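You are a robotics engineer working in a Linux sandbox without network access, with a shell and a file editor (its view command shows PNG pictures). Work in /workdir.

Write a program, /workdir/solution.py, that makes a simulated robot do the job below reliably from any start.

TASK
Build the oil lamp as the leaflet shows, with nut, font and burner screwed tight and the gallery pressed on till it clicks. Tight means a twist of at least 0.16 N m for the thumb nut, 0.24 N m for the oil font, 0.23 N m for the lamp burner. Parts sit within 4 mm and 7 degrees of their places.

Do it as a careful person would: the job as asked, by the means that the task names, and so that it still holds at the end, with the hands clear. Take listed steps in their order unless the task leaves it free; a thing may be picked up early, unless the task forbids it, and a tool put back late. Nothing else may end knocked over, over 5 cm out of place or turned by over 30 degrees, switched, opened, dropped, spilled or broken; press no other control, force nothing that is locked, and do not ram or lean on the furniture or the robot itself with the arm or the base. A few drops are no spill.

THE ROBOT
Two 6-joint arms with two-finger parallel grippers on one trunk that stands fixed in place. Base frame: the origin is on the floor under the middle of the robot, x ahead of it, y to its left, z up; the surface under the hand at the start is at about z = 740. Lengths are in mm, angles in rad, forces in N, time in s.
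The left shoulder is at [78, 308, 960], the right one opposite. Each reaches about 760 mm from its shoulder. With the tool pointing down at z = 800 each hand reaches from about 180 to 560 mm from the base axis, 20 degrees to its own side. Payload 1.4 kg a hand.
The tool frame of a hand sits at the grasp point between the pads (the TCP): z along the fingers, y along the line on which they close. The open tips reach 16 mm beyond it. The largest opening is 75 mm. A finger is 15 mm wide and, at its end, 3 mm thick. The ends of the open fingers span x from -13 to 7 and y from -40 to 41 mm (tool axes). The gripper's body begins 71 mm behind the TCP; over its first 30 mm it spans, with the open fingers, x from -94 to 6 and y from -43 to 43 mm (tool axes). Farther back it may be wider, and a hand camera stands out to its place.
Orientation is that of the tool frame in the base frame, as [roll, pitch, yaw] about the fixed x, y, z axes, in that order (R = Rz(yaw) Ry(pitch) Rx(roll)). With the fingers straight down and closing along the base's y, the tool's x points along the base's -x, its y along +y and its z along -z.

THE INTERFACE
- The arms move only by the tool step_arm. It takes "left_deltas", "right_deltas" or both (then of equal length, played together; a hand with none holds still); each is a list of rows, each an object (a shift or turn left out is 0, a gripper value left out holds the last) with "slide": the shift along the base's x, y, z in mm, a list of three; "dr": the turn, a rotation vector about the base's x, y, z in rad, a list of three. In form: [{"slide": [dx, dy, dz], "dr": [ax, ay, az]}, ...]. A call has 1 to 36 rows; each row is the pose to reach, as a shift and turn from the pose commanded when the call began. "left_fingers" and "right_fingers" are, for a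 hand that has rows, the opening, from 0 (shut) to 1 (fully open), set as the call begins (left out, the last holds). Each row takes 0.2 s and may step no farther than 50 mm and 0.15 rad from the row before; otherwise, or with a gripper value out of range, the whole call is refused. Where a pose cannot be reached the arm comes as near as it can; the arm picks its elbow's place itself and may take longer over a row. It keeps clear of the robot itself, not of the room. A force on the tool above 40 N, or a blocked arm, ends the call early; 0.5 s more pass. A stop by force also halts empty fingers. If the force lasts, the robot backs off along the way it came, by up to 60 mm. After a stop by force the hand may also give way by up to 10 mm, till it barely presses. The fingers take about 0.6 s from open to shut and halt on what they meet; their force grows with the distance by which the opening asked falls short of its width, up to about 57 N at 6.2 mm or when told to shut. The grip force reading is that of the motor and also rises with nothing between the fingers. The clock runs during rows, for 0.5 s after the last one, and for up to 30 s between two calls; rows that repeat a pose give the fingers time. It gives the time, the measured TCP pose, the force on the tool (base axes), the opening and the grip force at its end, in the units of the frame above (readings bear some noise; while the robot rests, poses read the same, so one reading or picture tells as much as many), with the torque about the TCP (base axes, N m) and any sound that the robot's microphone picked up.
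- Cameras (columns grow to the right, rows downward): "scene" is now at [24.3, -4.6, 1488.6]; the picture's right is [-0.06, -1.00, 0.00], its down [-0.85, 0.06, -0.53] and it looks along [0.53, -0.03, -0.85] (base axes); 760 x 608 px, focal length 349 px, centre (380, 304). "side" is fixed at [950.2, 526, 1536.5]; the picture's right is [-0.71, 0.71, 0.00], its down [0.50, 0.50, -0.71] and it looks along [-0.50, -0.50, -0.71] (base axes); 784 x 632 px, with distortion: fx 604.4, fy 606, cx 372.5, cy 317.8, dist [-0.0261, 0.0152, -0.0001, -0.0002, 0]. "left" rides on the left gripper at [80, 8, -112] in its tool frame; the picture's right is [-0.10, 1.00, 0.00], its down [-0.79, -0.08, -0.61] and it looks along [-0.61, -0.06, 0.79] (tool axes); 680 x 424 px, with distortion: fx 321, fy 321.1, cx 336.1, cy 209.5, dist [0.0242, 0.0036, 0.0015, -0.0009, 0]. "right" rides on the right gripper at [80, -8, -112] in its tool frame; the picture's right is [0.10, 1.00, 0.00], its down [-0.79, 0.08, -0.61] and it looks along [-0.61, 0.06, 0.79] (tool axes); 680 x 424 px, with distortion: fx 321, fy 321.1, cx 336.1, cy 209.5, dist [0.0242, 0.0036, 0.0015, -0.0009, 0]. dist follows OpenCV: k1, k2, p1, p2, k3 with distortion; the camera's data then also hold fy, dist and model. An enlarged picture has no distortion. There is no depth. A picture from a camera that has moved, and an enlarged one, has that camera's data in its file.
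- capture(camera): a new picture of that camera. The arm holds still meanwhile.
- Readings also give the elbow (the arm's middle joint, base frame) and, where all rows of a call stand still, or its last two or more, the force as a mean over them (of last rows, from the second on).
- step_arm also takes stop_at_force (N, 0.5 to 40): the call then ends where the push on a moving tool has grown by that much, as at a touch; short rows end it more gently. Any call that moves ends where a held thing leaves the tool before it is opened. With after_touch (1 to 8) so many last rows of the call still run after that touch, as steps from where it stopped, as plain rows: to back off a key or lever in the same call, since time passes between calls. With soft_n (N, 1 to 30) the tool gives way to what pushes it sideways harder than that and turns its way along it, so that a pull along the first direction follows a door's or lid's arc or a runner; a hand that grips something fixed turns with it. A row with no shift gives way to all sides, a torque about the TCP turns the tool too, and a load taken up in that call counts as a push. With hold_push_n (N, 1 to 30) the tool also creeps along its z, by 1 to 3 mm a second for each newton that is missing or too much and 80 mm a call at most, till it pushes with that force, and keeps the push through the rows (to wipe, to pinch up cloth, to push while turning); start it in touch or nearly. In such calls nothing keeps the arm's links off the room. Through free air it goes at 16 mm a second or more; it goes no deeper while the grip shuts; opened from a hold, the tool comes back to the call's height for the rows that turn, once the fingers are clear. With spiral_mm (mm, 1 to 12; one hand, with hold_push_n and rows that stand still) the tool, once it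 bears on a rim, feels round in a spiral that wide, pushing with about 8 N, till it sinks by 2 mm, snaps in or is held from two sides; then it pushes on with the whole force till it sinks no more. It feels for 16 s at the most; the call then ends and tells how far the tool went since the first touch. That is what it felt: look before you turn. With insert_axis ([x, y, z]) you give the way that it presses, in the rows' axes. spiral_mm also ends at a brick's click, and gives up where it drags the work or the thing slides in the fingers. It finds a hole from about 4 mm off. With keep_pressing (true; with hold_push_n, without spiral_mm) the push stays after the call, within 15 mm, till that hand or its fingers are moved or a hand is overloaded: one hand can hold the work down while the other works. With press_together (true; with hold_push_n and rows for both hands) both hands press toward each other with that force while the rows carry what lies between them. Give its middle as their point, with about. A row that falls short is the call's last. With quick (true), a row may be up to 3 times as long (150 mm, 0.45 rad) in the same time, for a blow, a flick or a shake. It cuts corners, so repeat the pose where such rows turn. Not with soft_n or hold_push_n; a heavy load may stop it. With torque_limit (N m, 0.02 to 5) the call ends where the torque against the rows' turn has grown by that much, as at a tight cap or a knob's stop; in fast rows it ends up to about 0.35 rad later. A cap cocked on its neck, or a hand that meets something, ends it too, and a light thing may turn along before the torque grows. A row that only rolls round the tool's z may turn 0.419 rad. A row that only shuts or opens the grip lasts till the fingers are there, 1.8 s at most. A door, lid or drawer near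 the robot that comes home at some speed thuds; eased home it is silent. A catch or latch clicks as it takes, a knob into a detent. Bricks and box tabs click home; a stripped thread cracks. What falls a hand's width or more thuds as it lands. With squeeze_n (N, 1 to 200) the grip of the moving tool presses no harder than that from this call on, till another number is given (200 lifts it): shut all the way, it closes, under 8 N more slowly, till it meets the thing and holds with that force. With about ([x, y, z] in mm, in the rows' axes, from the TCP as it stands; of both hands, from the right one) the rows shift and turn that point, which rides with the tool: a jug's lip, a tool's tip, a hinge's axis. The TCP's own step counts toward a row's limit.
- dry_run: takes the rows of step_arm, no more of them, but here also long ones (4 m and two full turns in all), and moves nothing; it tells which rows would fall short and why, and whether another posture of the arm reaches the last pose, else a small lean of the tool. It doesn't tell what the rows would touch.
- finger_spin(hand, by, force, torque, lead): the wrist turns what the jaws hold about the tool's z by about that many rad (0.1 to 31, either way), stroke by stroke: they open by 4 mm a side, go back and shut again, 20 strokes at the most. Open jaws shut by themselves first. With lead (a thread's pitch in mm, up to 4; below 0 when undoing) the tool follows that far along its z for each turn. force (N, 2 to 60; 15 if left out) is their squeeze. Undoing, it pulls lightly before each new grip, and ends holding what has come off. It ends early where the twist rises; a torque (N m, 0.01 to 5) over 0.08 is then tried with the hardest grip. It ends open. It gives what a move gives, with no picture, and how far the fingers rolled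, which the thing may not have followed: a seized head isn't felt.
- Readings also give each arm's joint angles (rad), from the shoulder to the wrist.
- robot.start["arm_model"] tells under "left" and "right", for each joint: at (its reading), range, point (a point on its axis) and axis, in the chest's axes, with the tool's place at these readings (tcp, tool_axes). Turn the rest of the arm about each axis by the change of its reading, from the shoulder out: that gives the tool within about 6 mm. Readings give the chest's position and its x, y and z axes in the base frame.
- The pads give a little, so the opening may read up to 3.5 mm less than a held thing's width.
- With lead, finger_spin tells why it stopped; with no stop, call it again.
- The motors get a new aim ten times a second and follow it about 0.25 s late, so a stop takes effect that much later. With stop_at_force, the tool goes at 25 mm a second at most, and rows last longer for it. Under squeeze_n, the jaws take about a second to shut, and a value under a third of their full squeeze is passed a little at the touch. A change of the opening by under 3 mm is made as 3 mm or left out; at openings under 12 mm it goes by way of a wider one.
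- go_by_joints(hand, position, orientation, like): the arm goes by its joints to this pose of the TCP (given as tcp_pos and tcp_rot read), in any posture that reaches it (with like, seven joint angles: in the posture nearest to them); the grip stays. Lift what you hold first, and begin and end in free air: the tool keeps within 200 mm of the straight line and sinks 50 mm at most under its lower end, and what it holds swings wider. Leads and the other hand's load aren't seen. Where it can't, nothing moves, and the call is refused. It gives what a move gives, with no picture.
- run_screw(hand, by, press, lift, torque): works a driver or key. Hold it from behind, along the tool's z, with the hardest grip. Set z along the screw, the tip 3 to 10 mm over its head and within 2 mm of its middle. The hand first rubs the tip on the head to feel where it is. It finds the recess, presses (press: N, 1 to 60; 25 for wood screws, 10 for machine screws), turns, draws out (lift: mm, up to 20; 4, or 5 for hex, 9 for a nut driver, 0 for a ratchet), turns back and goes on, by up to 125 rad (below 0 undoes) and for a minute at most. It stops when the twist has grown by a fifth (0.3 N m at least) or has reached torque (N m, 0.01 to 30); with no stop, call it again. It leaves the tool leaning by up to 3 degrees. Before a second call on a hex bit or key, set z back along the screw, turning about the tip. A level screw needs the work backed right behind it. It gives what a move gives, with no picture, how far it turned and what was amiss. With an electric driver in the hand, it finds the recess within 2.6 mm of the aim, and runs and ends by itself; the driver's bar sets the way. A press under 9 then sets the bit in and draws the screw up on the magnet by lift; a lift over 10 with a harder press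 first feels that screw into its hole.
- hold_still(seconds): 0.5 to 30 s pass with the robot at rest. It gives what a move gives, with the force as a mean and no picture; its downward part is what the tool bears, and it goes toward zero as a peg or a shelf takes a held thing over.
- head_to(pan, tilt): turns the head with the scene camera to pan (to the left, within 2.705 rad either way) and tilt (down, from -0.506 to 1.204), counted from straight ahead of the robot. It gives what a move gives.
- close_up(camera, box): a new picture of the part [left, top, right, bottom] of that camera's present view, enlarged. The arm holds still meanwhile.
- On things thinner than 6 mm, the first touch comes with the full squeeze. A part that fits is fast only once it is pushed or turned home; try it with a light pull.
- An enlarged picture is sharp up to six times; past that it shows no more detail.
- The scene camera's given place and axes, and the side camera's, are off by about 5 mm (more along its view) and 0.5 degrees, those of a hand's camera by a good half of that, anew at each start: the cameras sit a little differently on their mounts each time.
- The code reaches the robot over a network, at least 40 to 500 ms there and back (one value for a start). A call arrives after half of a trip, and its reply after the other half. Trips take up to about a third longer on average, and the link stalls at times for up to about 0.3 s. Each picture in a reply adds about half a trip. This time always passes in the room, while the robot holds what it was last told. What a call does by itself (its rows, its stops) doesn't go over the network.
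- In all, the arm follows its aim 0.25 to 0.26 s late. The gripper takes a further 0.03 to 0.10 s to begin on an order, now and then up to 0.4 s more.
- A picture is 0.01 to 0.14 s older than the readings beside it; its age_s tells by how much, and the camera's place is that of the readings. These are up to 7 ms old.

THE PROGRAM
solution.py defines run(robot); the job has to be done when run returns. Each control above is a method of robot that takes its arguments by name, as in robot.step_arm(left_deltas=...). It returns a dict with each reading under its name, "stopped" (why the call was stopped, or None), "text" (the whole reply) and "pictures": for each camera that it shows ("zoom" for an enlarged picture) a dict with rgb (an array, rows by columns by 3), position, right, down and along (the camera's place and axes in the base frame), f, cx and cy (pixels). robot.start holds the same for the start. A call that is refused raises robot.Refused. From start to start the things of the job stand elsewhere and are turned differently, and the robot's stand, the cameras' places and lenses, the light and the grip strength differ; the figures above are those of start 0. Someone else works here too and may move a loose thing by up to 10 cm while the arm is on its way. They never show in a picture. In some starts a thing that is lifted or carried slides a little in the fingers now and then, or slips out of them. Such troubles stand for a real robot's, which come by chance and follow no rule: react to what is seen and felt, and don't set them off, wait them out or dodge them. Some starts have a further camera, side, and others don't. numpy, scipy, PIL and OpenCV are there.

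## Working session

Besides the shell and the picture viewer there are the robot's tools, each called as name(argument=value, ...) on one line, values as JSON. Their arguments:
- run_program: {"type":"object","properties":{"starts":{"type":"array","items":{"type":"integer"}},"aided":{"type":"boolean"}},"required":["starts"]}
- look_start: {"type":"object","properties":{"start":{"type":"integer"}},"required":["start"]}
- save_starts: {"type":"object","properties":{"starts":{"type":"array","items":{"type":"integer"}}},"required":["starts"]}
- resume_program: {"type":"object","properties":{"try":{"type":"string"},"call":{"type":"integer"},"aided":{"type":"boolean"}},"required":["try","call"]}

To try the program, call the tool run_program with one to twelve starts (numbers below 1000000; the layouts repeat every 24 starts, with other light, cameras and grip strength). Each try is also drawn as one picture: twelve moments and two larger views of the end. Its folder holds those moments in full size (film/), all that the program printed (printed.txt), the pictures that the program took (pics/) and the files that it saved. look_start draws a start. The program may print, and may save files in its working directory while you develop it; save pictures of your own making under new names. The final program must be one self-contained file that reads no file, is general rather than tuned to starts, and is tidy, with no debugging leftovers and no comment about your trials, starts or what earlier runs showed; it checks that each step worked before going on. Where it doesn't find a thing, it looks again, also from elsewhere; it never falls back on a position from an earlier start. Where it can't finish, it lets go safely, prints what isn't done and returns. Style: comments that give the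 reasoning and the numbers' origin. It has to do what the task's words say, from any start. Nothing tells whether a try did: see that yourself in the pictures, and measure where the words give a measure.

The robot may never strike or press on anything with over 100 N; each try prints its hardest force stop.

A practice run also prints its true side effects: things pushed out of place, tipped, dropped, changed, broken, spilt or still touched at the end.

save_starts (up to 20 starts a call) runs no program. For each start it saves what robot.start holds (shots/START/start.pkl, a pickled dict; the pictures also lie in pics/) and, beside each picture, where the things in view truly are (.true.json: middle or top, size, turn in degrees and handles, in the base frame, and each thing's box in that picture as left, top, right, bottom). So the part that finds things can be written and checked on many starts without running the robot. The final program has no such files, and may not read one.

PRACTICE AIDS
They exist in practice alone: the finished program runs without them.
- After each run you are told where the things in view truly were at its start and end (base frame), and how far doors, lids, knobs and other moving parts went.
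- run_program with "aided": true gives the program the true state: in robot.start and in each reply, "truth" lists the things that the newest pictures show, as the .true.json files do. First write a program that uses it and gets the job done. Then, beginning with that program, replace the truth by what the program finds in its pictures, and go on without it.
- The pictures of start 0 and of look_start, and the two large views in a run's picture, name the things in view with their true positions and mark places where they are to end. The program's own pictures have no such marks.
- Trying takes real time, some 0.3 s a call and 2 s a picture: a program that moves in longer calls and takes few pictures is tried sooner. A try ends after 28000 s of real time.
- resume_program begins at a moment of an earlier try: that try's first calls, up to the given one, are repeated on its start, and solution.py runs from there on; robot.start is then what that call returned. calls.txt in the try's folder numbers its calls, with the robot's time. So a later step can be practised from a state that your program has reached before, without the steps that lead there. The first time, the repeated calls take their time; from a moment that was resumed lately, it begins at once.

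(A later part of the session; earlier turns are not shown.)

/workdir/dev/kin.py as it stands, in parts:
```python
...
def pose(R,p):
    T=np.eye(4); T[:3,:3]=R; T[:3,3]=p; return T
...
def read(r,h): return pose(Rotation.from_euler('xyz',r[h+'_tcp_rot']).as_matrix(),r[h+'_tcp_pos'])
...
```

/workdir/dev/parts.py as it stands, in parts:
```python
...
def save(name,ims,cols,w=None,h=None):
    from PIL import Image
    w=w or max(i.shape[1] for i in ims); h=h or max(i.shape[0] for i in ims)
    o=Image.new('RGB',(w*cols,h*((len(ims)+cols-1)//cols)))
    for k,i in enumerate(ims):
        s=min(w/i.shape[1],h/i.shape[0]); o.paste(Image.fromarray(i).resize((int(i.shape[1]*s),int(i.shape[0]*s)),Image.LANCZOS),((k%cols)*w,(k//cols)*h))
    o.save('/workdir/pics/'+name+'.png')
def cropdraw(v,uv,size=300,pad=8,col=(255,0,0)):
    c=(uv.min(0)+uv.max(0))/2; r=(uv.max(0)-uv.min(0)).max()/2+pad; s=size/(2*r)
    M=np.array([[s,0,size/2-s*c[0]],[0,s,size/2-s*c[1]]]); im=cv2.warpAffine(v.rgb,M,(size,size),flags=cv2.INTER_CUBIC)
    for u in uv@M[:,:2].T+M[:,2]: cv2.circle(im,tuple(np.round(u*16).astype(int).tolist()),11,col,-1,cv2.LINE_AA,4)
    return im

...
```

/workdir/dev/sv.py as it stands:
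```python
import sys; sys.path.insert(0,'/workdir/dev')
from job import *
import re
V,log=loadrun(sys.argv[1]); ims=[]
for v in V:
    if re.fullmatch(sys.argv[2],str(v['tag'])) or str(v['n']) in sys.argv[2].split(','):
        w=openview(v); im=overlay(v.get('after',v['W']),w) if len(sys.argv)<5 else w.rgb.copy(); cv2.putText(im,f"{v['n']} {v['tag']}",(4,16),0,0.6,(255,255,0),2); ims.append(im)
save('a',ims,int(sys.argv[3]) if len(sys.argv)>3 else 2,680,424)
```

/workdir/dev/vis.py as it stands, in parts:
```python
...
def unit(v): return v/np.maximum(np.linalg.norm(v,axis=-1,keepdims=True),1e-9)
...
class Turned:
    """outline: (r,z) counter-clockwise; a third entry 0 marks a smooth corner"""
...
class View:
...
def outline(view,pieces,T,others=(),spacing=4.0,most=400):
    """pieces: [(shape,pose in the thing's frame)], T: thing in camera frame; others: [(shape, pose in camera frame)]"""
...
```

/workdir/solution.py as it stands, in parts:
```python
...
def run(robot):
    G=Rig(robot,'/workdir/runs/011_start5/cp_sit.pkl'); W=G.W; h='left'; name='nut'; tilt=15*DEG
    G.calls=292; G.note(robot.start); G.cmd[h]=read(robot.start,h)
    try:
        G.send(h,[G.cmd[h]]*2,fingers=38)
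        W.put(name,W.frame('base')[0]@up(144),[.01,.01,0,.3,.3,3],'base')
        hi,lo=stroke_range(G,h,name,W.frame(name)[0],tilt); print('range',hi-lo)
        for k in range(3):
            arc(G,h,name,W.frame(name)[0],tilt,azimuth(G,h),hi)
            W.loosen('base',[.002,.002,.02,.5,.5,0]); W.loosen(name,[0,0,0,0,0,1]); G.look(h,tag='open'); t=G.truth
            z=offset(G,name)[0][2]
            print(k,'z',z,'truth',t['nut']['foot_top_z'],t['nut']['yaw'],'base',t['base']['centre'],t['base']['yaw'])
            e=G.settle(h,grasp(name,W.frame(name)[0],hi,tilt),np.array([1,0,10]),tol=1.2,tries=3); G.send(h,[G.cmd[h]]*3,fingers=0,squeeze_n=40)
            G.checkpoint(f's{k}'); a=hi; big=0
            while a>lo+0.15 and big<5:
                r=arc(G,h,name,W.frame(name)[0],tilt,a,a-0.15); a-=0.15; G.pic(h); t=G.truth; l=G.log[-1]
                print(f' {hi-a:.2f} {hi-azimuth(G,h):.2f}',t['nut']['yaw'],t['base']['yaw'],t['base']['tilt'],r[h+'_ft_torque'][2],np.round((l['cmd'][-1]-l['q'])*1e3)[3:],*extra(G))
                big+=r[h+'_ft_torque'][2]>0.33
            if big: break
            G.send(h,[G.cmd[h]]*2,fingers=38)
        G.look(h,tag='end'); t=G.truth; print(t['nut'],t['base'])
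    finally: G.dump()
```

resume_program(try="012_start5", call=292, aided=true)

```text
start 5: the program ran to its end; ended at 519 s after 16 calls; force stops 0; side effects: none; picture: runs/013_start5/film.png
truly, at the start (base frame, mm): lamp base middle [394.0, 198.0, 824.0], turned 125.0 degrees; foot dome middle [289.0, 373.0, 750.0], turned -148.0 degrees; black ring middle [277.0, 23.0, 747.0], turned -145.0 degrees; lamp stem middle [251.0, 228.0, 759.0], turned -100.0 degrees; brass ring middle [388.0, 394.0, 746.0], turned 110.0 degrees; glass bead middle [353.0, 22.0, 752.0], turned -118.0 degrees; brass cup middle [243.0, -72.0, 747.0], turned -126.0 degrees; shade holder middle [547.0, -111.0, 753.0], turned 175.0 degrees; round wick middle [336.0, 577.0, 752.0], turned 78.0 degrees; flame spreader middle [449.0, -140.0, 754.0], turned -104.0 degrees; glass chimney middle [267.0, 479.0, 796.0], turned 179.0 degrees; lamp shade middle [652.0, 465.0, 778.0], turned -114.0 degrees; shade crown middle [421.0, -62.0, 749.0], turned -96.0 degrees; thumb nut middle [356.0, 508.0, 746.0], turned -43.0 degrees; oil font middle [587.0, 188.0, 776.0], turned -54.0 degrees; lamp burner middle [334.0, -48.0, 760.0], turned -179.0 degrees
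truly, at the end (base frame, mm): lamp base middle [394.0, 198.0, 824.0], turned 125.0 degrees; foot dome middle [394.0, 198.0, 770.0], turned 131.0 degrees; black ring middle [394.0, 198.0, 787.0], turned -113.0 degrees; lamp stem middle [395.0, 198.0, 813.0], turned -125.0 degrees; brass ring middle [393.0, 198.0, 838.0], turned 82.0 degrees; glass bead middle [394.0, 197.0, 856.0], turned -95.0 degrees; brass cup middle [394.0, 198.0, 875.0], turned -155.0 degrees; shade holder middle [547.0, -111.0, 753.0], turned 175.0 degrees; round wick middle [336.0, 577.0, 752.0], turned 78.0 degrees; flame spreader middle [449.0, -140.0, 754.0], turned -104.0 degrees; glass chimney middle [267.0, 479.0, 796.0], turned 179.0 degrees; lamp shade middle [652.0, 465.0, 778.0], turned -114.0 degrees; shade crown middle [421.0, -62.0, 749.0], turned -96.0 degrees; thumb nut middle [394.0, 198.0, 889.0], turned 164.0 degrees; oil font middle [587.0, 188.0, 776.0], turned -54.0 degrees; lamp burner middle [334.0, -48.0, 760.0], turned -179.0 degrees
range 0.0
0 z 144.4 truth [883.0, 895.0] 164.0 base [394.0, 198.0, 824.0] 125.0
[s0 call 298 t 509]
1 z 144.2 truth [883.0, 895.0] 164.0 base [394.0, 198.0, 824.0] 125.0
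[s1 call 302 t 513]
2 z 144.2 truth [883.0, 895.0] 164.0 base [394.0, 198.0, 824.0] 125.0
[s2 call 306 t 517]
{'name': 'thumb nut', 'centre': [394.0, 198.0, 889.0], 'size': [28.0, 27.0, 12.0], 'yaw': 164.0, 'tilt': 0, 'foot_top_z': [883.0, 895.0]} {'name': 'lamp base', 'centre': [394.0, 198.0, 824.0], 'size': [130.0, 130.0, 168.0], 'yaw': 125.0, 'tilt': 0, 'foot_top_z': [740.0, 908.0]}
```

```bash
cd /workdir; export OPENBLAS_NUM_THREADS=1; python - <<'EOF'
import pickle,numpy as np
np.set_printoptions(precision=1,suppress=True,linewidth=170)
V,log,m=pickle.load(open('runs/012_start5/views.pkl','rb')) if False else (None,None,None)
import sys; sys.path.insert(0,'dev')
from job import *
V,log,m=pickle.load(open('runs/012_start5/views.pkl','rb'))
for l in log[-16:]:
    print(l['n'],round(l['t'],1),len(l['cmd'])-1,'cmd-q',np.round((l['cmd'][-1]-l['q'])*1e3,1),'moved',np.round((l['q']-l['before'])*1e3),'F',l['F'],l['M'],l['w'],l['g'],l['kw'])
print(log[-1]['text'])
EOF
python dev/sv.py runs/012_start5 '286,292' 2 raw; tail -12 runs/012_start5/calls.txt
```

```text
273 442.5 2 cmd-q [  1.3   4.4  -0.1   1.1 -13.6   8.3] moved [-1. -1.  1. -6. -1. -0.] F [-0.8, 0.2, 0.1] [-0.05, -0.01, -0.01] 38.1 0.0 {}
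274 449.1 30 cmd-q [-1.5  1.8  0.8 -3.4  2.4 -0.3] moved [   -7.     1.    -2.     5.  -503. -3831.] F [0.2, -0.8, -1.1] [0.06, 0.01, -0.09] 38.1 0.0 {}
276 450.2 1 cmd-q [-0.2 -2.8  5.2 -2.6 -0.9  0.9] moved [-6. -3.  8. -8. -2. -6.] F [1.3, 0.2, 1.5] [-0.03, 0.03, -0.01] 38.1 0.1 {}
277 451.1 1 cmd-q [-2.3 -4.6  4.5 -4.7  1.2  1.8] moved [ 1.  3. -6. 11.  4.  6.] F [-1.9, 0.8, -0.2] [-0.01, 0.0, 0.05] 38.1 0.0 {}
278 452.6 3 cmd-q [-2.2 -2.   1.1 -4.9  0.9  2.1] moved [-0. -3.  3.  0.  0. -0.] F [-0.5, 1.0, -0.9] [-0.04, 0.06, -0.02] 26.2 27.0 {'squeeze_n': 30}
279 461.0 30 cmd-q [  0.7   3.2  -1.1   1.3 -20.5   7.6] moved [  12.   -1.    6.   -9.  508. 3826.] F [-4.5, 1.2, 1.0] [-0.14, -0.06, 0.06] 26.2 26.1 {'torque_limit': 0.2}
280 462.2 2 cmd-q [  0.5   2.5  -1.    0.5 -11.4   6.4] moved [ 0.  1. -0.  1. -9.  1.] F [-0.9, -0.3, 0.0] [-0.04, 0.0, 0.02] 38.1 0.0 {}
281 468.8 30 cmd-q [-0.6  2.9  0.2 -4.1  2.8  2.3] moved [  -10.    -2.    -2.     4.  -502. -3835.] F [-6.3, 1.7, -2.2] [0.05, -0.11, -0.02] 38.1 0.1 {}
283 469.9 1 cmd-q [ 1.1  3.3  4.1 -5.1 -0.5  2.7] moved [-7. -3.  7. -4. -4. -6.] F [-0.5, 0.0, -0.2] [-0.04, 0.01, -0.06] 38.1 0.1 {}
284 471.7 3 cmd-q [ 0.8  2.6  3.3 -5.6 -1.3  6.7] moved [ 0.  1.  1.  0.  1. -4.] F [-0.3, -0.4, 0.3] [-0.01, 0.09, -0.02] 26.2 26.7 {'squeeze_n': 30}
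285 479.1 30 cmd-q [  1.2   4.6  -4.7   3.1 -18.2   6.2] moved [  14.    2.    1.   -1.  513. 3843.] F [-9.2, 0.5, 0.0] [-0.06, -0.25, 0.08] 26.2 26.9 {'torque_limit': 0.2}
286 480.3 2 cmd-q [ 2.4  4.3 -2.2  0.3 -6.1  3.8] moved [ -1.   0.  -3.   3. -12.   2.] F [-2.5, 0.5, -0.9] [-0.02, -0.02, 0.04] 38.1 0.0 {}
287 487.0 30 cmd-q [ 3.2 -1.4  4.4 -1.6  3.5  2. ] moved [  -11.     4.    -8.     1.  -497. -3838.] F [-3.4, 1.5, -0.5] [0.01, -0.01, -0.05] 38.1 0.0 {}
289 488.2 1 cmd-q [-1.  -2.6  6.4 -3.7  0.1  4.1] moved [-4. -5.  9. -6.  6. -5.] F [7.0, -1.6, 0.9] [0.01, -0.03, -0.02] 38.1 0.1 {}
290 490.0 3 cmd-q [ 0.3 -3.4  6.3 -8.9  0.2  4. ] moved [-1.  1.  0.  5. -0.  0.] F [0.7, 0.3, 1.2] [-0.13, 0.2, -0.01] 26.2 27.0 {'squeeze_n': 30}
291 500.5 30 cmd-q [  0.3   5.5  -3.4   8.4 -21.8  32. ] moved [  13.   -2.    4.  -10.  508. 3814.] F [2.2, 0.3, 1.4] [-0.07, -0.14, -0.06] 26.2 26.6 {'torque_limit': 0.2}
time_s: 500.5
left_tcp_pos: [394.8, 199.3, 898.8]
left_tcp_rot: [-3.103, 0.285, 0.975]
left_force: [2.2, 0.3, 1.4]
left_ft_torque: [-0.07, -0.14, -0.06]
left_grip_width: 26.2
left_grasp_force: 26.6
left_joint angles: [0.286, 0.394, 0.0, 1.656, 1.218, 1.312, -1.902]
left_elbow: [176.1, 266.0, 1203.9]
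right_tcp_pos: [206.0, -483.5, 1006.4]
right_tcp_rot: [3.142, 0.14, 2.244]
right_force: [0.0, 0.5, -0.2]
right_ft_torque: [-0.01, 0.01, 0.02]
right_grip_width: 55.9
right_grasp_force: 0.0
right_joint angles: [-0.899, -0.098, 0.0, 1.799, 1.3, 1.571, -0.002]
right_elbow: [56.0, -294.9, 1222.8]
left joints allow a turn about the tool's z of: [0.0, -4.014]
chest position: [0.1, -0.1, 960.1]
chest axes: [[1.0, 0.0, 0.0], [0.0, 1.0, 0.0], [0.0, 0.0, 1.0]]
head pan, tilt: [0.311, 1.077]
stopped in row 30 (left hand): the torque grew by the amount asked; the commanded pose is now the measured one
281 468.8 s step_arm
282 468.9 s capture
283 469.9 s step_arm
284 471.7 s step_arm
285 479.1 s step_arm
286 480.3 s step_arm
287 487.0 s step_arm
288 487.1 s capture
289 488.2 s step_arm
290 490.0 s step_arm
291 500.5 s step_arm
292 500.6 s captureTraceback (most recent call last):
  File "/workdir/dev/sv.py", line 4, in <module>
    V,log=loadrun(sys.argv[1]); ims=[]
          ~~~~~~~^^^^^^^^^^^^^
  File "/workdir/dev/act.py", line 110, in loadrun
    assert len(files)==len(V),(len(files),len(V))
           ^^^^^^^^^^^^^^^^^^
AssertionError: (12, 11)
```

```bash
cd /workdir; sed -i 's/hi,lo=stroke_range(G,h,name,W.frame(name)\[0\],tilt)/hi,lo=stroke_range(G,h,name,W.frame(name)[0],tilt,-2)/; s/a,a-0.15); a-=0.15; G.pic(h)/a,a-0.05); a-=0.05/; s/while a>lo+0.15 and big<5/while a>hi-1.2 and big<12/; s/for k in range(3)/for k in range(1)/' solution.py
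python - <<'EOF'
import re
s=open('/workdir/dev/act.py').read()
s=s.replace("    assert len(files)==len(V),(len(files),len(V))\n","    files=files[len(files)-len(V):]\n")
open('/workdir/dev/act.py','w').write(s)
EOF
```

```text
(no output)
```

resume_program(try="012_start5", call=292, aided=true)

```text
start 5: the program ran to its end; ended at 533 s after 31 calls; force stops 0; side effects: oillamp nut is still touched; picture: runs/014_start5/film.png
truly, at the start (base frame, mm): lamp base middle [394.0, 198.0, 824.0], turned 125.0 degrees; foot dome middle [289.0, 373.0, 750.0], turned -148.0 degrees; black ring middle [277.0, 23.0, 747.0], turned -145.0 degrees; lamp stem middle [251.0, 228.0, 759.0], turned -100.0 degrees; brass ring middle [388.0, 394.0, 746.0], turned 110.0 degrees; glass bead middle [353.0, 22.0, 752.0], turned -118.0 degrees; brass cup middle [243.0, -72.0, 747.0], turned -126.0 degrees; shade holder middle [547.0, -111.0, 753.0], turned 175.0 degrees; round wick middle [336.0, 577.0, 752.0], turned 78.0 degrees; flame spreader middle [449.0, -140.0, 754.0], turned -104.0 degrees; glass chimney middle [267.0, 479.0, 796.0], turned 179.0 degrees; lamp shade middle [652.0, 465.0, 778.0], turned -114.0 degrees; shade crown middle [421.0, -62.0, 749.0], turned -96.0 degrees; thumb nut middle [356.0, 508.0, 746.0], turned -43.0 degrees; oil font middle [587.0, 188.0, 776.0], turned -54.0 degrees; lamp burner middle [334.0, -48.0, 760.0], turned -179.0 degrees
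truly, at the end (base frame, mm): lamp base middle [394.0, 198.0, 824.0], turned 125.0 degrees; foot dome middle [394.0, 198.0, 770.0], turned 131.0 degrees; black ring middle [394.0, 198.0, 787.0], turned -113.0 degrees; lamp stem middle [395.0, 198.0, 813.0], turned -125.0 degrees; brass ring middle [393.0, 198.0, 838.0], turned 81.0 degrees; glass bead middle [394.0, 197.0, 856.0], turned -95.0 degrees; brass cup middle [394.0, 198.0, 875.0], turned -156.0 degrees; shade holder middle [547.0, -111.0, 753.0], turned 175.0 degrees; round wick middle [336.0, 577.0, 752.0], turned 78.0 degrees; flame spreader middle [449.0, -140.0, 754.0], turned -104.0 degrees; glass chimney middle [267.0, 479.0, 796.0], turned 179.0 degrees; lamp shade middle [652.0, 465.0, 778.0], turned -114.0 degrees; shade crown middle [421.0, -62.0, 749.0], turned -96.0 degrees; thumb nut middle [394.0, 198.0, 889.0], turned 139.0 degrees; oil font middle [587.0, 188.0, 776.0], turned -54.0 degrees; lamp burner middle [334.0, -48.0, 760.0], turned -179.0 degrees
range 3.8000000000000016
0 z 143.8 truth [883.0, 895.0] 164.0 base [394.0, 198.0, 824.0] 125.0
[s0 call 298 t 512]
 0.05 0.03 163.0 125.0 0 0.32 [-13.  -8.  27.]
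 0.10 0.08 160.0 125.0 0 0.29 [-8. -6. 27.]
 0.15 0.12 158.0 125.0 0 0.39 [-7. -8. 29.]
 0.20 0.17 156.0 125.0 0 0.28 [-5. -9. 35.]
 0.25 0.21 153.0 125.0 0 0.31 [-6. -9. 38.]
 0.30 0.27 151.0 125.0 0 0.28 [-5. -8. 34.]
 0.35 0.33 148.0 125.0 0 0.29 [ 2. -6. 23.]
 0.40 0.36 147.0 125.0 0 0.33 [-8. -4. 42.]
 0.45 0.41 146.0 125.0 0 0.41 [-13.  -1.  46.]
 0.50 0.46 143.0 125.0 0 0.35 [-11.  -4.  45.]
 0.55 0.52 140.0 125.0 0 0.29 [-4. -1. 33.]
 0.60 0.56 140.0 125.0 0 0.46 [-10.   1.  43.]
 0.65 0.61 140.0 125.0 0 0.35 [-16.  -0.  44.]
 0.70 0.66 140.0 125.0 0 0.32 [-9.  5. 36.]
 0.75 0.71 139.0 125.0 0 0.37 [-14.   9.  43.]
 0.80 0.79 139.0 125.0 0 0.02 [ 1.  9. 10.]
 0.85 0.84 139.0 125.0 0 0.06 [ 2. 13. 10.]
 0.90 0.89 139.0 125.0 0 0.06 [ 9. 16. 10.]
 0.95 0.93 139.0 125.0 0 0.18 [ 6. 19. 18.]
 1.00 0.97 139.0 125.0 0 0.21 [ 8. 19. 25.]
 1.05 1.02 139.0 125.0 0 0.32 [13. 18. 29.]
 1.10 1.08 139.0 125.0 0 0.04 [34. 36. 12.]
STOP 321 stopped in row 1 (left hand): the held thing left the tool; the commanded pose is now the measured one
 1.15 1.09 139.0 125.0 0 0.03 [42. 57. 44.] stopped in row 1 (left hand): the held thing left the tool; the commanded pose is now the measured one
 1.20 1.18 139.0 125.0 0 0.02 [30. 37.  4.]
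{'name': 'thumb nut', 'centre': [394.0, 198.0, 889.0], 'size': [28.0, 27.0, 12.0], 'yaw': 139.0, 'tilt': 0, 'foot_top_z': [883.0, 895.0]} {'name': 'lamp base', 'centre': [394.0, 198.0, 824.0], 'size': [130.0, 130.0, 168.0], 'yaw': 125.0, 'tilt': 0, 'foot_top_z': [740.0, 908.0]}
```

```bash
cd /workdir
cat dev/fit.py | head -60; python - <<'EOF'
import pickle,sys
sys.path.insert(0,'/workdir/dev')
C=pickle.load(open('/workdir/dev/close.pkl','rb'))
print(type(C)); 
if isinstance(C,dict): print({k:len(v) for k,v in C.items()})
else: print(len(C),type(C[0]),[type(x) for x in C[0]])
EOF
```

```text
import sys; sys.path.insert(0,'/workdir/dev')
from rig import *
def fit(outlines,views,prior=1.0,fixed=(),sched=(1.5,1.2,1,.8,.6,.5,.4,.3,.25,.2,.2),pose_sig=(0.002,2.,1.)):
    """outlines: list of outlines; equal numbers are tied. views: [(View,T,others)]"""
    keys=sorted({(a,v[a]) for o in outlines for v in o for a in(0,1) if v[a]!=0 and (a,v[a]) not in fixed}); ix={k:i for i,k in enumerate(keys)}
    x=np.array([k[1] for k in keys],float); x0=x.copy(); n=len(keys); Ts=[v[1].copy() for v in views]
    def build(): return [[tuple(x[ix[(a,v[a])]] if (a,v[a]) in ix else v[a] for a in(0,1))+tuple(v[2:]) for v in o] for o in outlines]
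    for k,(v,T,oth) in enumerate(views):
        X,uv,nr,tag=outline(v,[(Turned(o),I) for o in build()],T,oth,most=150); R=int(3*v.f/T[2,3]); S=shift_search(v,uv,nr,R,0.4*v.f/T[2,3]); y,xx=np.unravel_index(S.argmax(),S.shape)
        Ts[k][:2,3]+=np.array([xx-R,y-R])*T[2,3]/v.f
    for tol in sched:
        pieces=[(Turned(o),I) for o in build()]; N=n+6*len(views); H=np.zeros((N,N)); g=np.zeros(N); sup=[]
        for k,(v,T0,oth) in enumerate(views):
            T=Ts[k]; X,uv,nr,tag=outline(v,pieces,T,oth,spacing=3,most=1000); px=v.f/T[2,3]; t=max(tol*px,0.8)
            at,w=find_edges(v,uv,nr,2*t); w=w*np.exp(-0.5*(at/t)**2); j=w.argmax(1); i=np.arange(len(j)); at,w=at[i,j],w[i,j]; sup.append((w>.25).mean())
            A=np.zeros((len(X),N)); J=jac(v,T,X,nr); A[:,n+6*k:n+6*k+6]=J; gl=J[:,3:]@T[:3,:3]; gr=(gl[:,:2]*unit(X[:,:2])).sum(1); gz=gl[:,2]
            for m in range(len(X)):
                o=outlines[int(tag[m,0])]; i0=int(np.floor(tag[m,1]+1e-9)); f=tag[m,1]-i0
                for vv,ww in((o[i0],1-f),(o[(i0+1)%len(o)],f)):
                    if (0,vv[0]) in ix: A[m,ix[(0,vv[0])]]+=ww*gr[m]
                    if (1,vv[1]) in ix: A[m,ix[(1,vv[1])]]+=ww*gz[m]
            w=w/t**2/5; H+=(A.T*w)@A; g+=(A.T*w)@at
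            p=1/np.array([pose_sig[0]]*3+[pose_sig[1]]*2+[pose_sig[2]])**2; s=slice(n+6*k,n+6*k+6); H[s,s]+=np.diag(p); g[s]-=p*twist(T,T0)
        H[:n,:n]+=np.eye(n)/prior**2; g[:n]-=(x-x0)/prior**2
        d=np.linalg.solve(H,g); x+=d[:n]
        for k in range(len(views)): Ts[k]=nudge(Ts[k],d[n+6*k:n+6*k+6])
    sd=np.sqrt(np.diag(np.linalg.inv(H)))[:n]
    res=[[tuple(round(float(a),1) if i<2 else a for i,a in enumerate(v)) for v in o] for o in build()]
    return res,Ts,sup,{k:s for k,s in zip(keys,sd) if s>0.3}
G0={
'dome':[[(4.6,0),(28,0),(28,8),(20,16),(11,19.5,0),(4.6,20)]],
'black':[[(4.6,0),(10,0,0),(17,2.5),(17,11.5),(10,14,0),(4.6,14)]],
'stem':[[(4.6,0),(13.1,0),(20,10,0),(20,18,0),(11.5,32,0),(13,38),(4.6,38)]],
'ring':[[(4.6,0),(8,0,0),(14,2),(14,10),(8,12,0),(4.6,12)]],
'bead':[[(4.6,0),(12,0),(19,7),(19,17),(12,24),(4.6,24)]],
'cup':[[(4.6,0),(14,0),(25,8),(25,14.5),(4.6,14.5)]],
'nut':[[(4.2,0),(13.7,0),(13.7,12),(4.2,12)]],
'font':[[(0,0),(17,0),(17,5),(28,11,0),(34.2,20,0),(36.1,27.3),(34.2,34,0),(31,42.3,0),(21.5,50,0),(13.6,50),(13.6,71),(12.6,72),(9.5,72),(9.5,60),(0,60)]],
'burner':[[(0,0),(19.7,0),(19.7,16),(6,16),(6,39),(5,41),(3.6,41),(3.6,20),(0,20)]],
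'wick':[[(6.4,0),(9,0),(9,24),(6.4,24)]],
'spreader':[[(0,0),(2.7,0),(2.7,13),(7,13),(7,25.5),(9,25.5),(9,27.8),(0,27.8)]],
'chimney':[[(17,0),(19,0),(19,14,0),(23,24,0),(23,36,0),(16,58,0),(16,112),(14,112),(14,58,0),(17,14,0)]],
'shade':[[(54,0),(57.1,0),(57.1,11.3),(52.3,32.4,0),(41.2,51.6,0),(28.5,60),(28.5,76),(25.9,76),(25.9,58.1),(54,11.3,0)]],
'crown':[[(22.1,0),(25,0),(25,6),(29.8,6),(29.8,19),(27.3,19)]],
'gallery':[[(10,0),(23.7,0),(23.7,22),(21.5,22),(21.5,7),(10,7)]],
'holder':[[(13.5,0),(20,0),(20,10),(13.5,10)],[(52,14),(62,14),(62,26),(60.5,26),(59,17),(52,17)]],
}
if __name__=='__main__':
    C=pickle.load(open('dev/close.pkl','rb')); ims=[]
    for n in sys.argv[1].split(','):
        kw={} if n in('font','crown') else dict(sched=(.6,.5,.4,.3,.25,.2,.2)); vs=[(View(p),T,[]) for el,p,T in C[n] if not(n=='nut' and el<50)]
        res,Ts,sup,weak=fit(G0[n],vs,**kw); print(f"'{n}':",str(res).replace(' ',''),np.round(sup,2),{k:round(float(v),1) for k,v in weak.items()})
        for k in(0,1,-1):
            X,uv,nr,tag=outline(vs[k][0],[(Turned(o),I) for o in res],Ts[k],spacing=7); ims.append(cropdraw(vs[k][0],uv,300,12))
    save('a',ims,5)
<class 'dict'>
{'base': 8, 'dome': 5, 'stem': 4, 'ring': 4, 'wick': 6, 'chimney': 5, 'shade': 4, 'nut': 4, 'font': 6, 'black': 6, 'bead': 5, 'cup': 4, 'holder': 5, 'spreader': 4, 'crown': 4, 'burner': 5, 'gallery': 4}
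```

```bash
cd /workdir; export OPENBLAS_NUM_THREADS=1; cat > dev/e17.py <<'EOF'
import sys; sys.path.insert(0,'/workdir/dev')
from job import *
C=pickle.load(open('/workdir/dev/close.pkl','rb')); ims=[]
def rodpiece(a,b,r):
    a,b=np.array(a,float),np.array(b,float); L=np.linalg.norm(b-a); z=(b-a)/L; y=unit(np.cross(z,[0.01,0.02,1])); return Turned([(0,0),(r,0),(r,L),(0,L)]),pose(np.c_[np.cross(y,z),y,z],a)
extra={'holder':[(sh,pose(rz(k*np.pi/2+np.pi/4),0)@P) for k in range(4) for sh,P in (rodpiece((21,0,6),(37,0,6),1.5),rodpiece((37,0,6),(53,0,15),1.5))],
 'burner':[rodpiece((19.7,0,8),(29,0,8),1.3),rodpiece((29,0,8),(31.5,0,8),5)],'gallery':[]}
for n in ('holder','burner','gallery'):
    for el,p,T in C[n][:4]:
        v=View(p); X,uv,nr,tag=outline(v,PARTS[n]+extra[n],T,spacing=9,most=2000); ims.append(cropdraw(v,uv,380,12))
save('a',ims,4)
EOF
python dev/e17.py
```

```text
(no output)
```

View /workdir/pics/a.png

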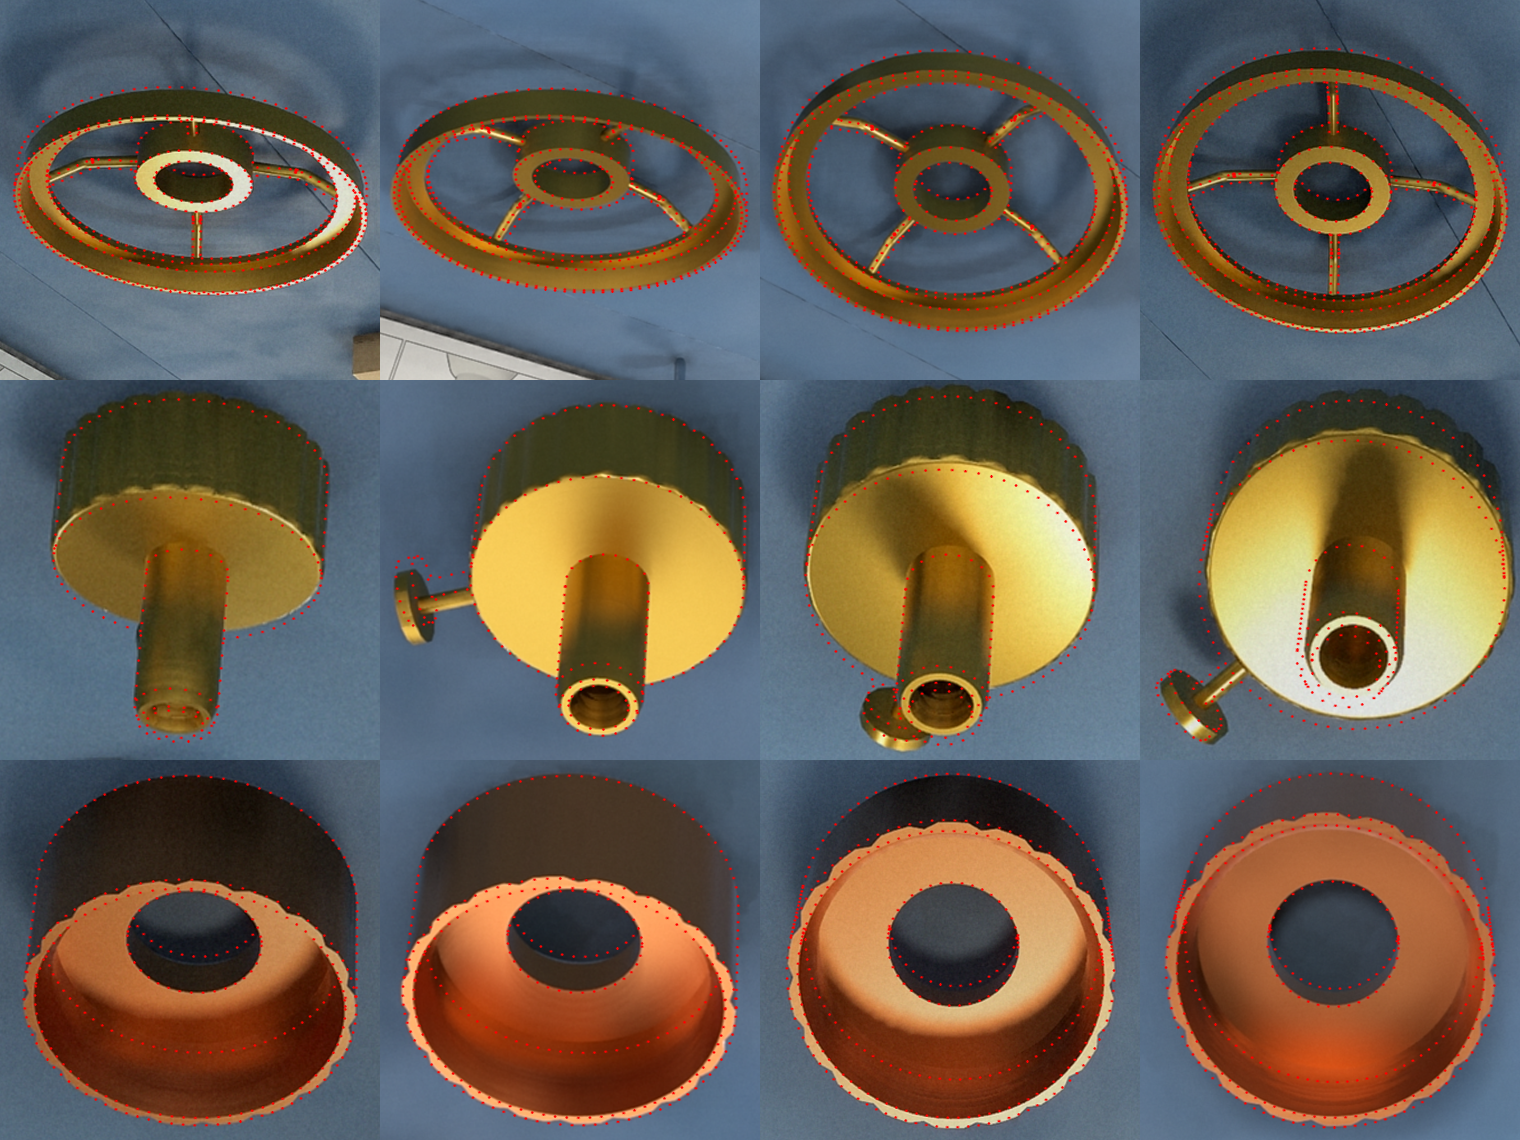

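```bash
cd /workdir; export OPENBLAS_NUM_THREADS=1; cat > dev/e18.py <<'EOF'
import sys; sys.path.insert(0,'/workdir/dev')
from job import *
for run in ('009_start5','009_start6','009_start7','011_start5','012_start5','014_start5'):
    V,log,m=pickle.load(open(f'runs/{run}/views.pkl','rb'))
    for h in SIDE:
        D=[];Tq=[]
        for l in log:
            if l['h']!=h or 'stopped' in l['text'] or 'out of reach' in l['text']: continue
            T,P,A=fk(h,l['q'],True); tau=(np.cross(A,T[:3,3]-P)@np.array(l['F']))/1000+A@np.array(l['M'])
            D.append(l['cmd'][-1]-l['q']); Tq.append(tau)
        if len(D)<20: continue
        D=np.array(D);Tq=np.array(Tq); out=[]
        for j in range(6):
            X=np.c_[D[:,j],np.ones(len(D))]; c=np.linalg.lstsq(X,-Tq[:,j],rcond=None)[0]; out.append(f'K{c[0]:.0f} b{-c[1]/c[0]*1e3:.1f} r{np.std(X@c+Tq[:,j]):.2f} s{np.std(D[:,j])*1e3:.1f}')
        print(run,h,len(D),' | '.join(out))
EOF
python dev/e18.py
```

```text
009_start5 left 99 K15 b-1.7 r0.22 s3.5 | K44 b0.5 r0.47 s4.8 | K70 b-1.8 r0.90 s5.5 | K5 b-9.2 r0.58 s5.5 | K-4 b-2.0 r0.12 s3.9 | K3 b2.6 r0.07 s3.9
009_start5 right 31 K48 b0.5 r0.32 s2.8 | K20 b-0.7 r0.86 s7.2 | K94 b0.4 r1.17 s6.8 | K-1 b-249.4 r0.84 s8.2 | K-7 b5.5 r0.12 s3.8 | K1 b20.2 r0.12 s4.0
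009_start6 left 142 K8 b-3.4 r0.30 s3.7 | K23 b3.3 r0.68 s6.5 | K53 b2.4 r1.22 s7.5 | K7 b9.4 r0.87 s9.5 | K2 b2.9 r0.11 s3.7 | K3 b1.1 r0.06 s3.8
009_start7 left 32 K60 b-5.0 r0.42 s18.5 | K67 b2.8 r0.78 s16.6 | K36 b-10.0 r1.36 s7.9 | K-3 b-40.6 r0.89 s29.3 | K9 b4.2 r0.16 s42.0 | K10 b-4.0 r0.12 s19.4
011_start5 left 72 K24 b-1.9 r0.23 s2.9 | K34 b-2.4 r0.59 s5.7 | K92 b1.6 r1.03 s6.2 | K-33 b-2.5 r0.75 s7.5 | K9 b2.1 r0.11 s6.5 | K12 b1.1 r0.12 s5.0
012_start5 left 63 K12 b-3.7 r0.23 s1.9 | K-11 b-4.4 r0.46 s3.2 | K101 b4.6 r1.08 s4.5 | K-30 b-9.9 r0.81 s4.1 | K14 b0.9 r0.09 s6.8 | K20 b2.0 r0.13 s3.3
014_start5 left 28 K156 b-4.7 r0.36 s1.9 | K24 b-6.2 r0.42 s4.8 | K-17 b32.8 r1.19 s6.8 | K14 b-21.6 r0.80 s11.6 | K15 b1.2 r0.10 s12.6 | K10 b0.3 r0.13 s16.6
```

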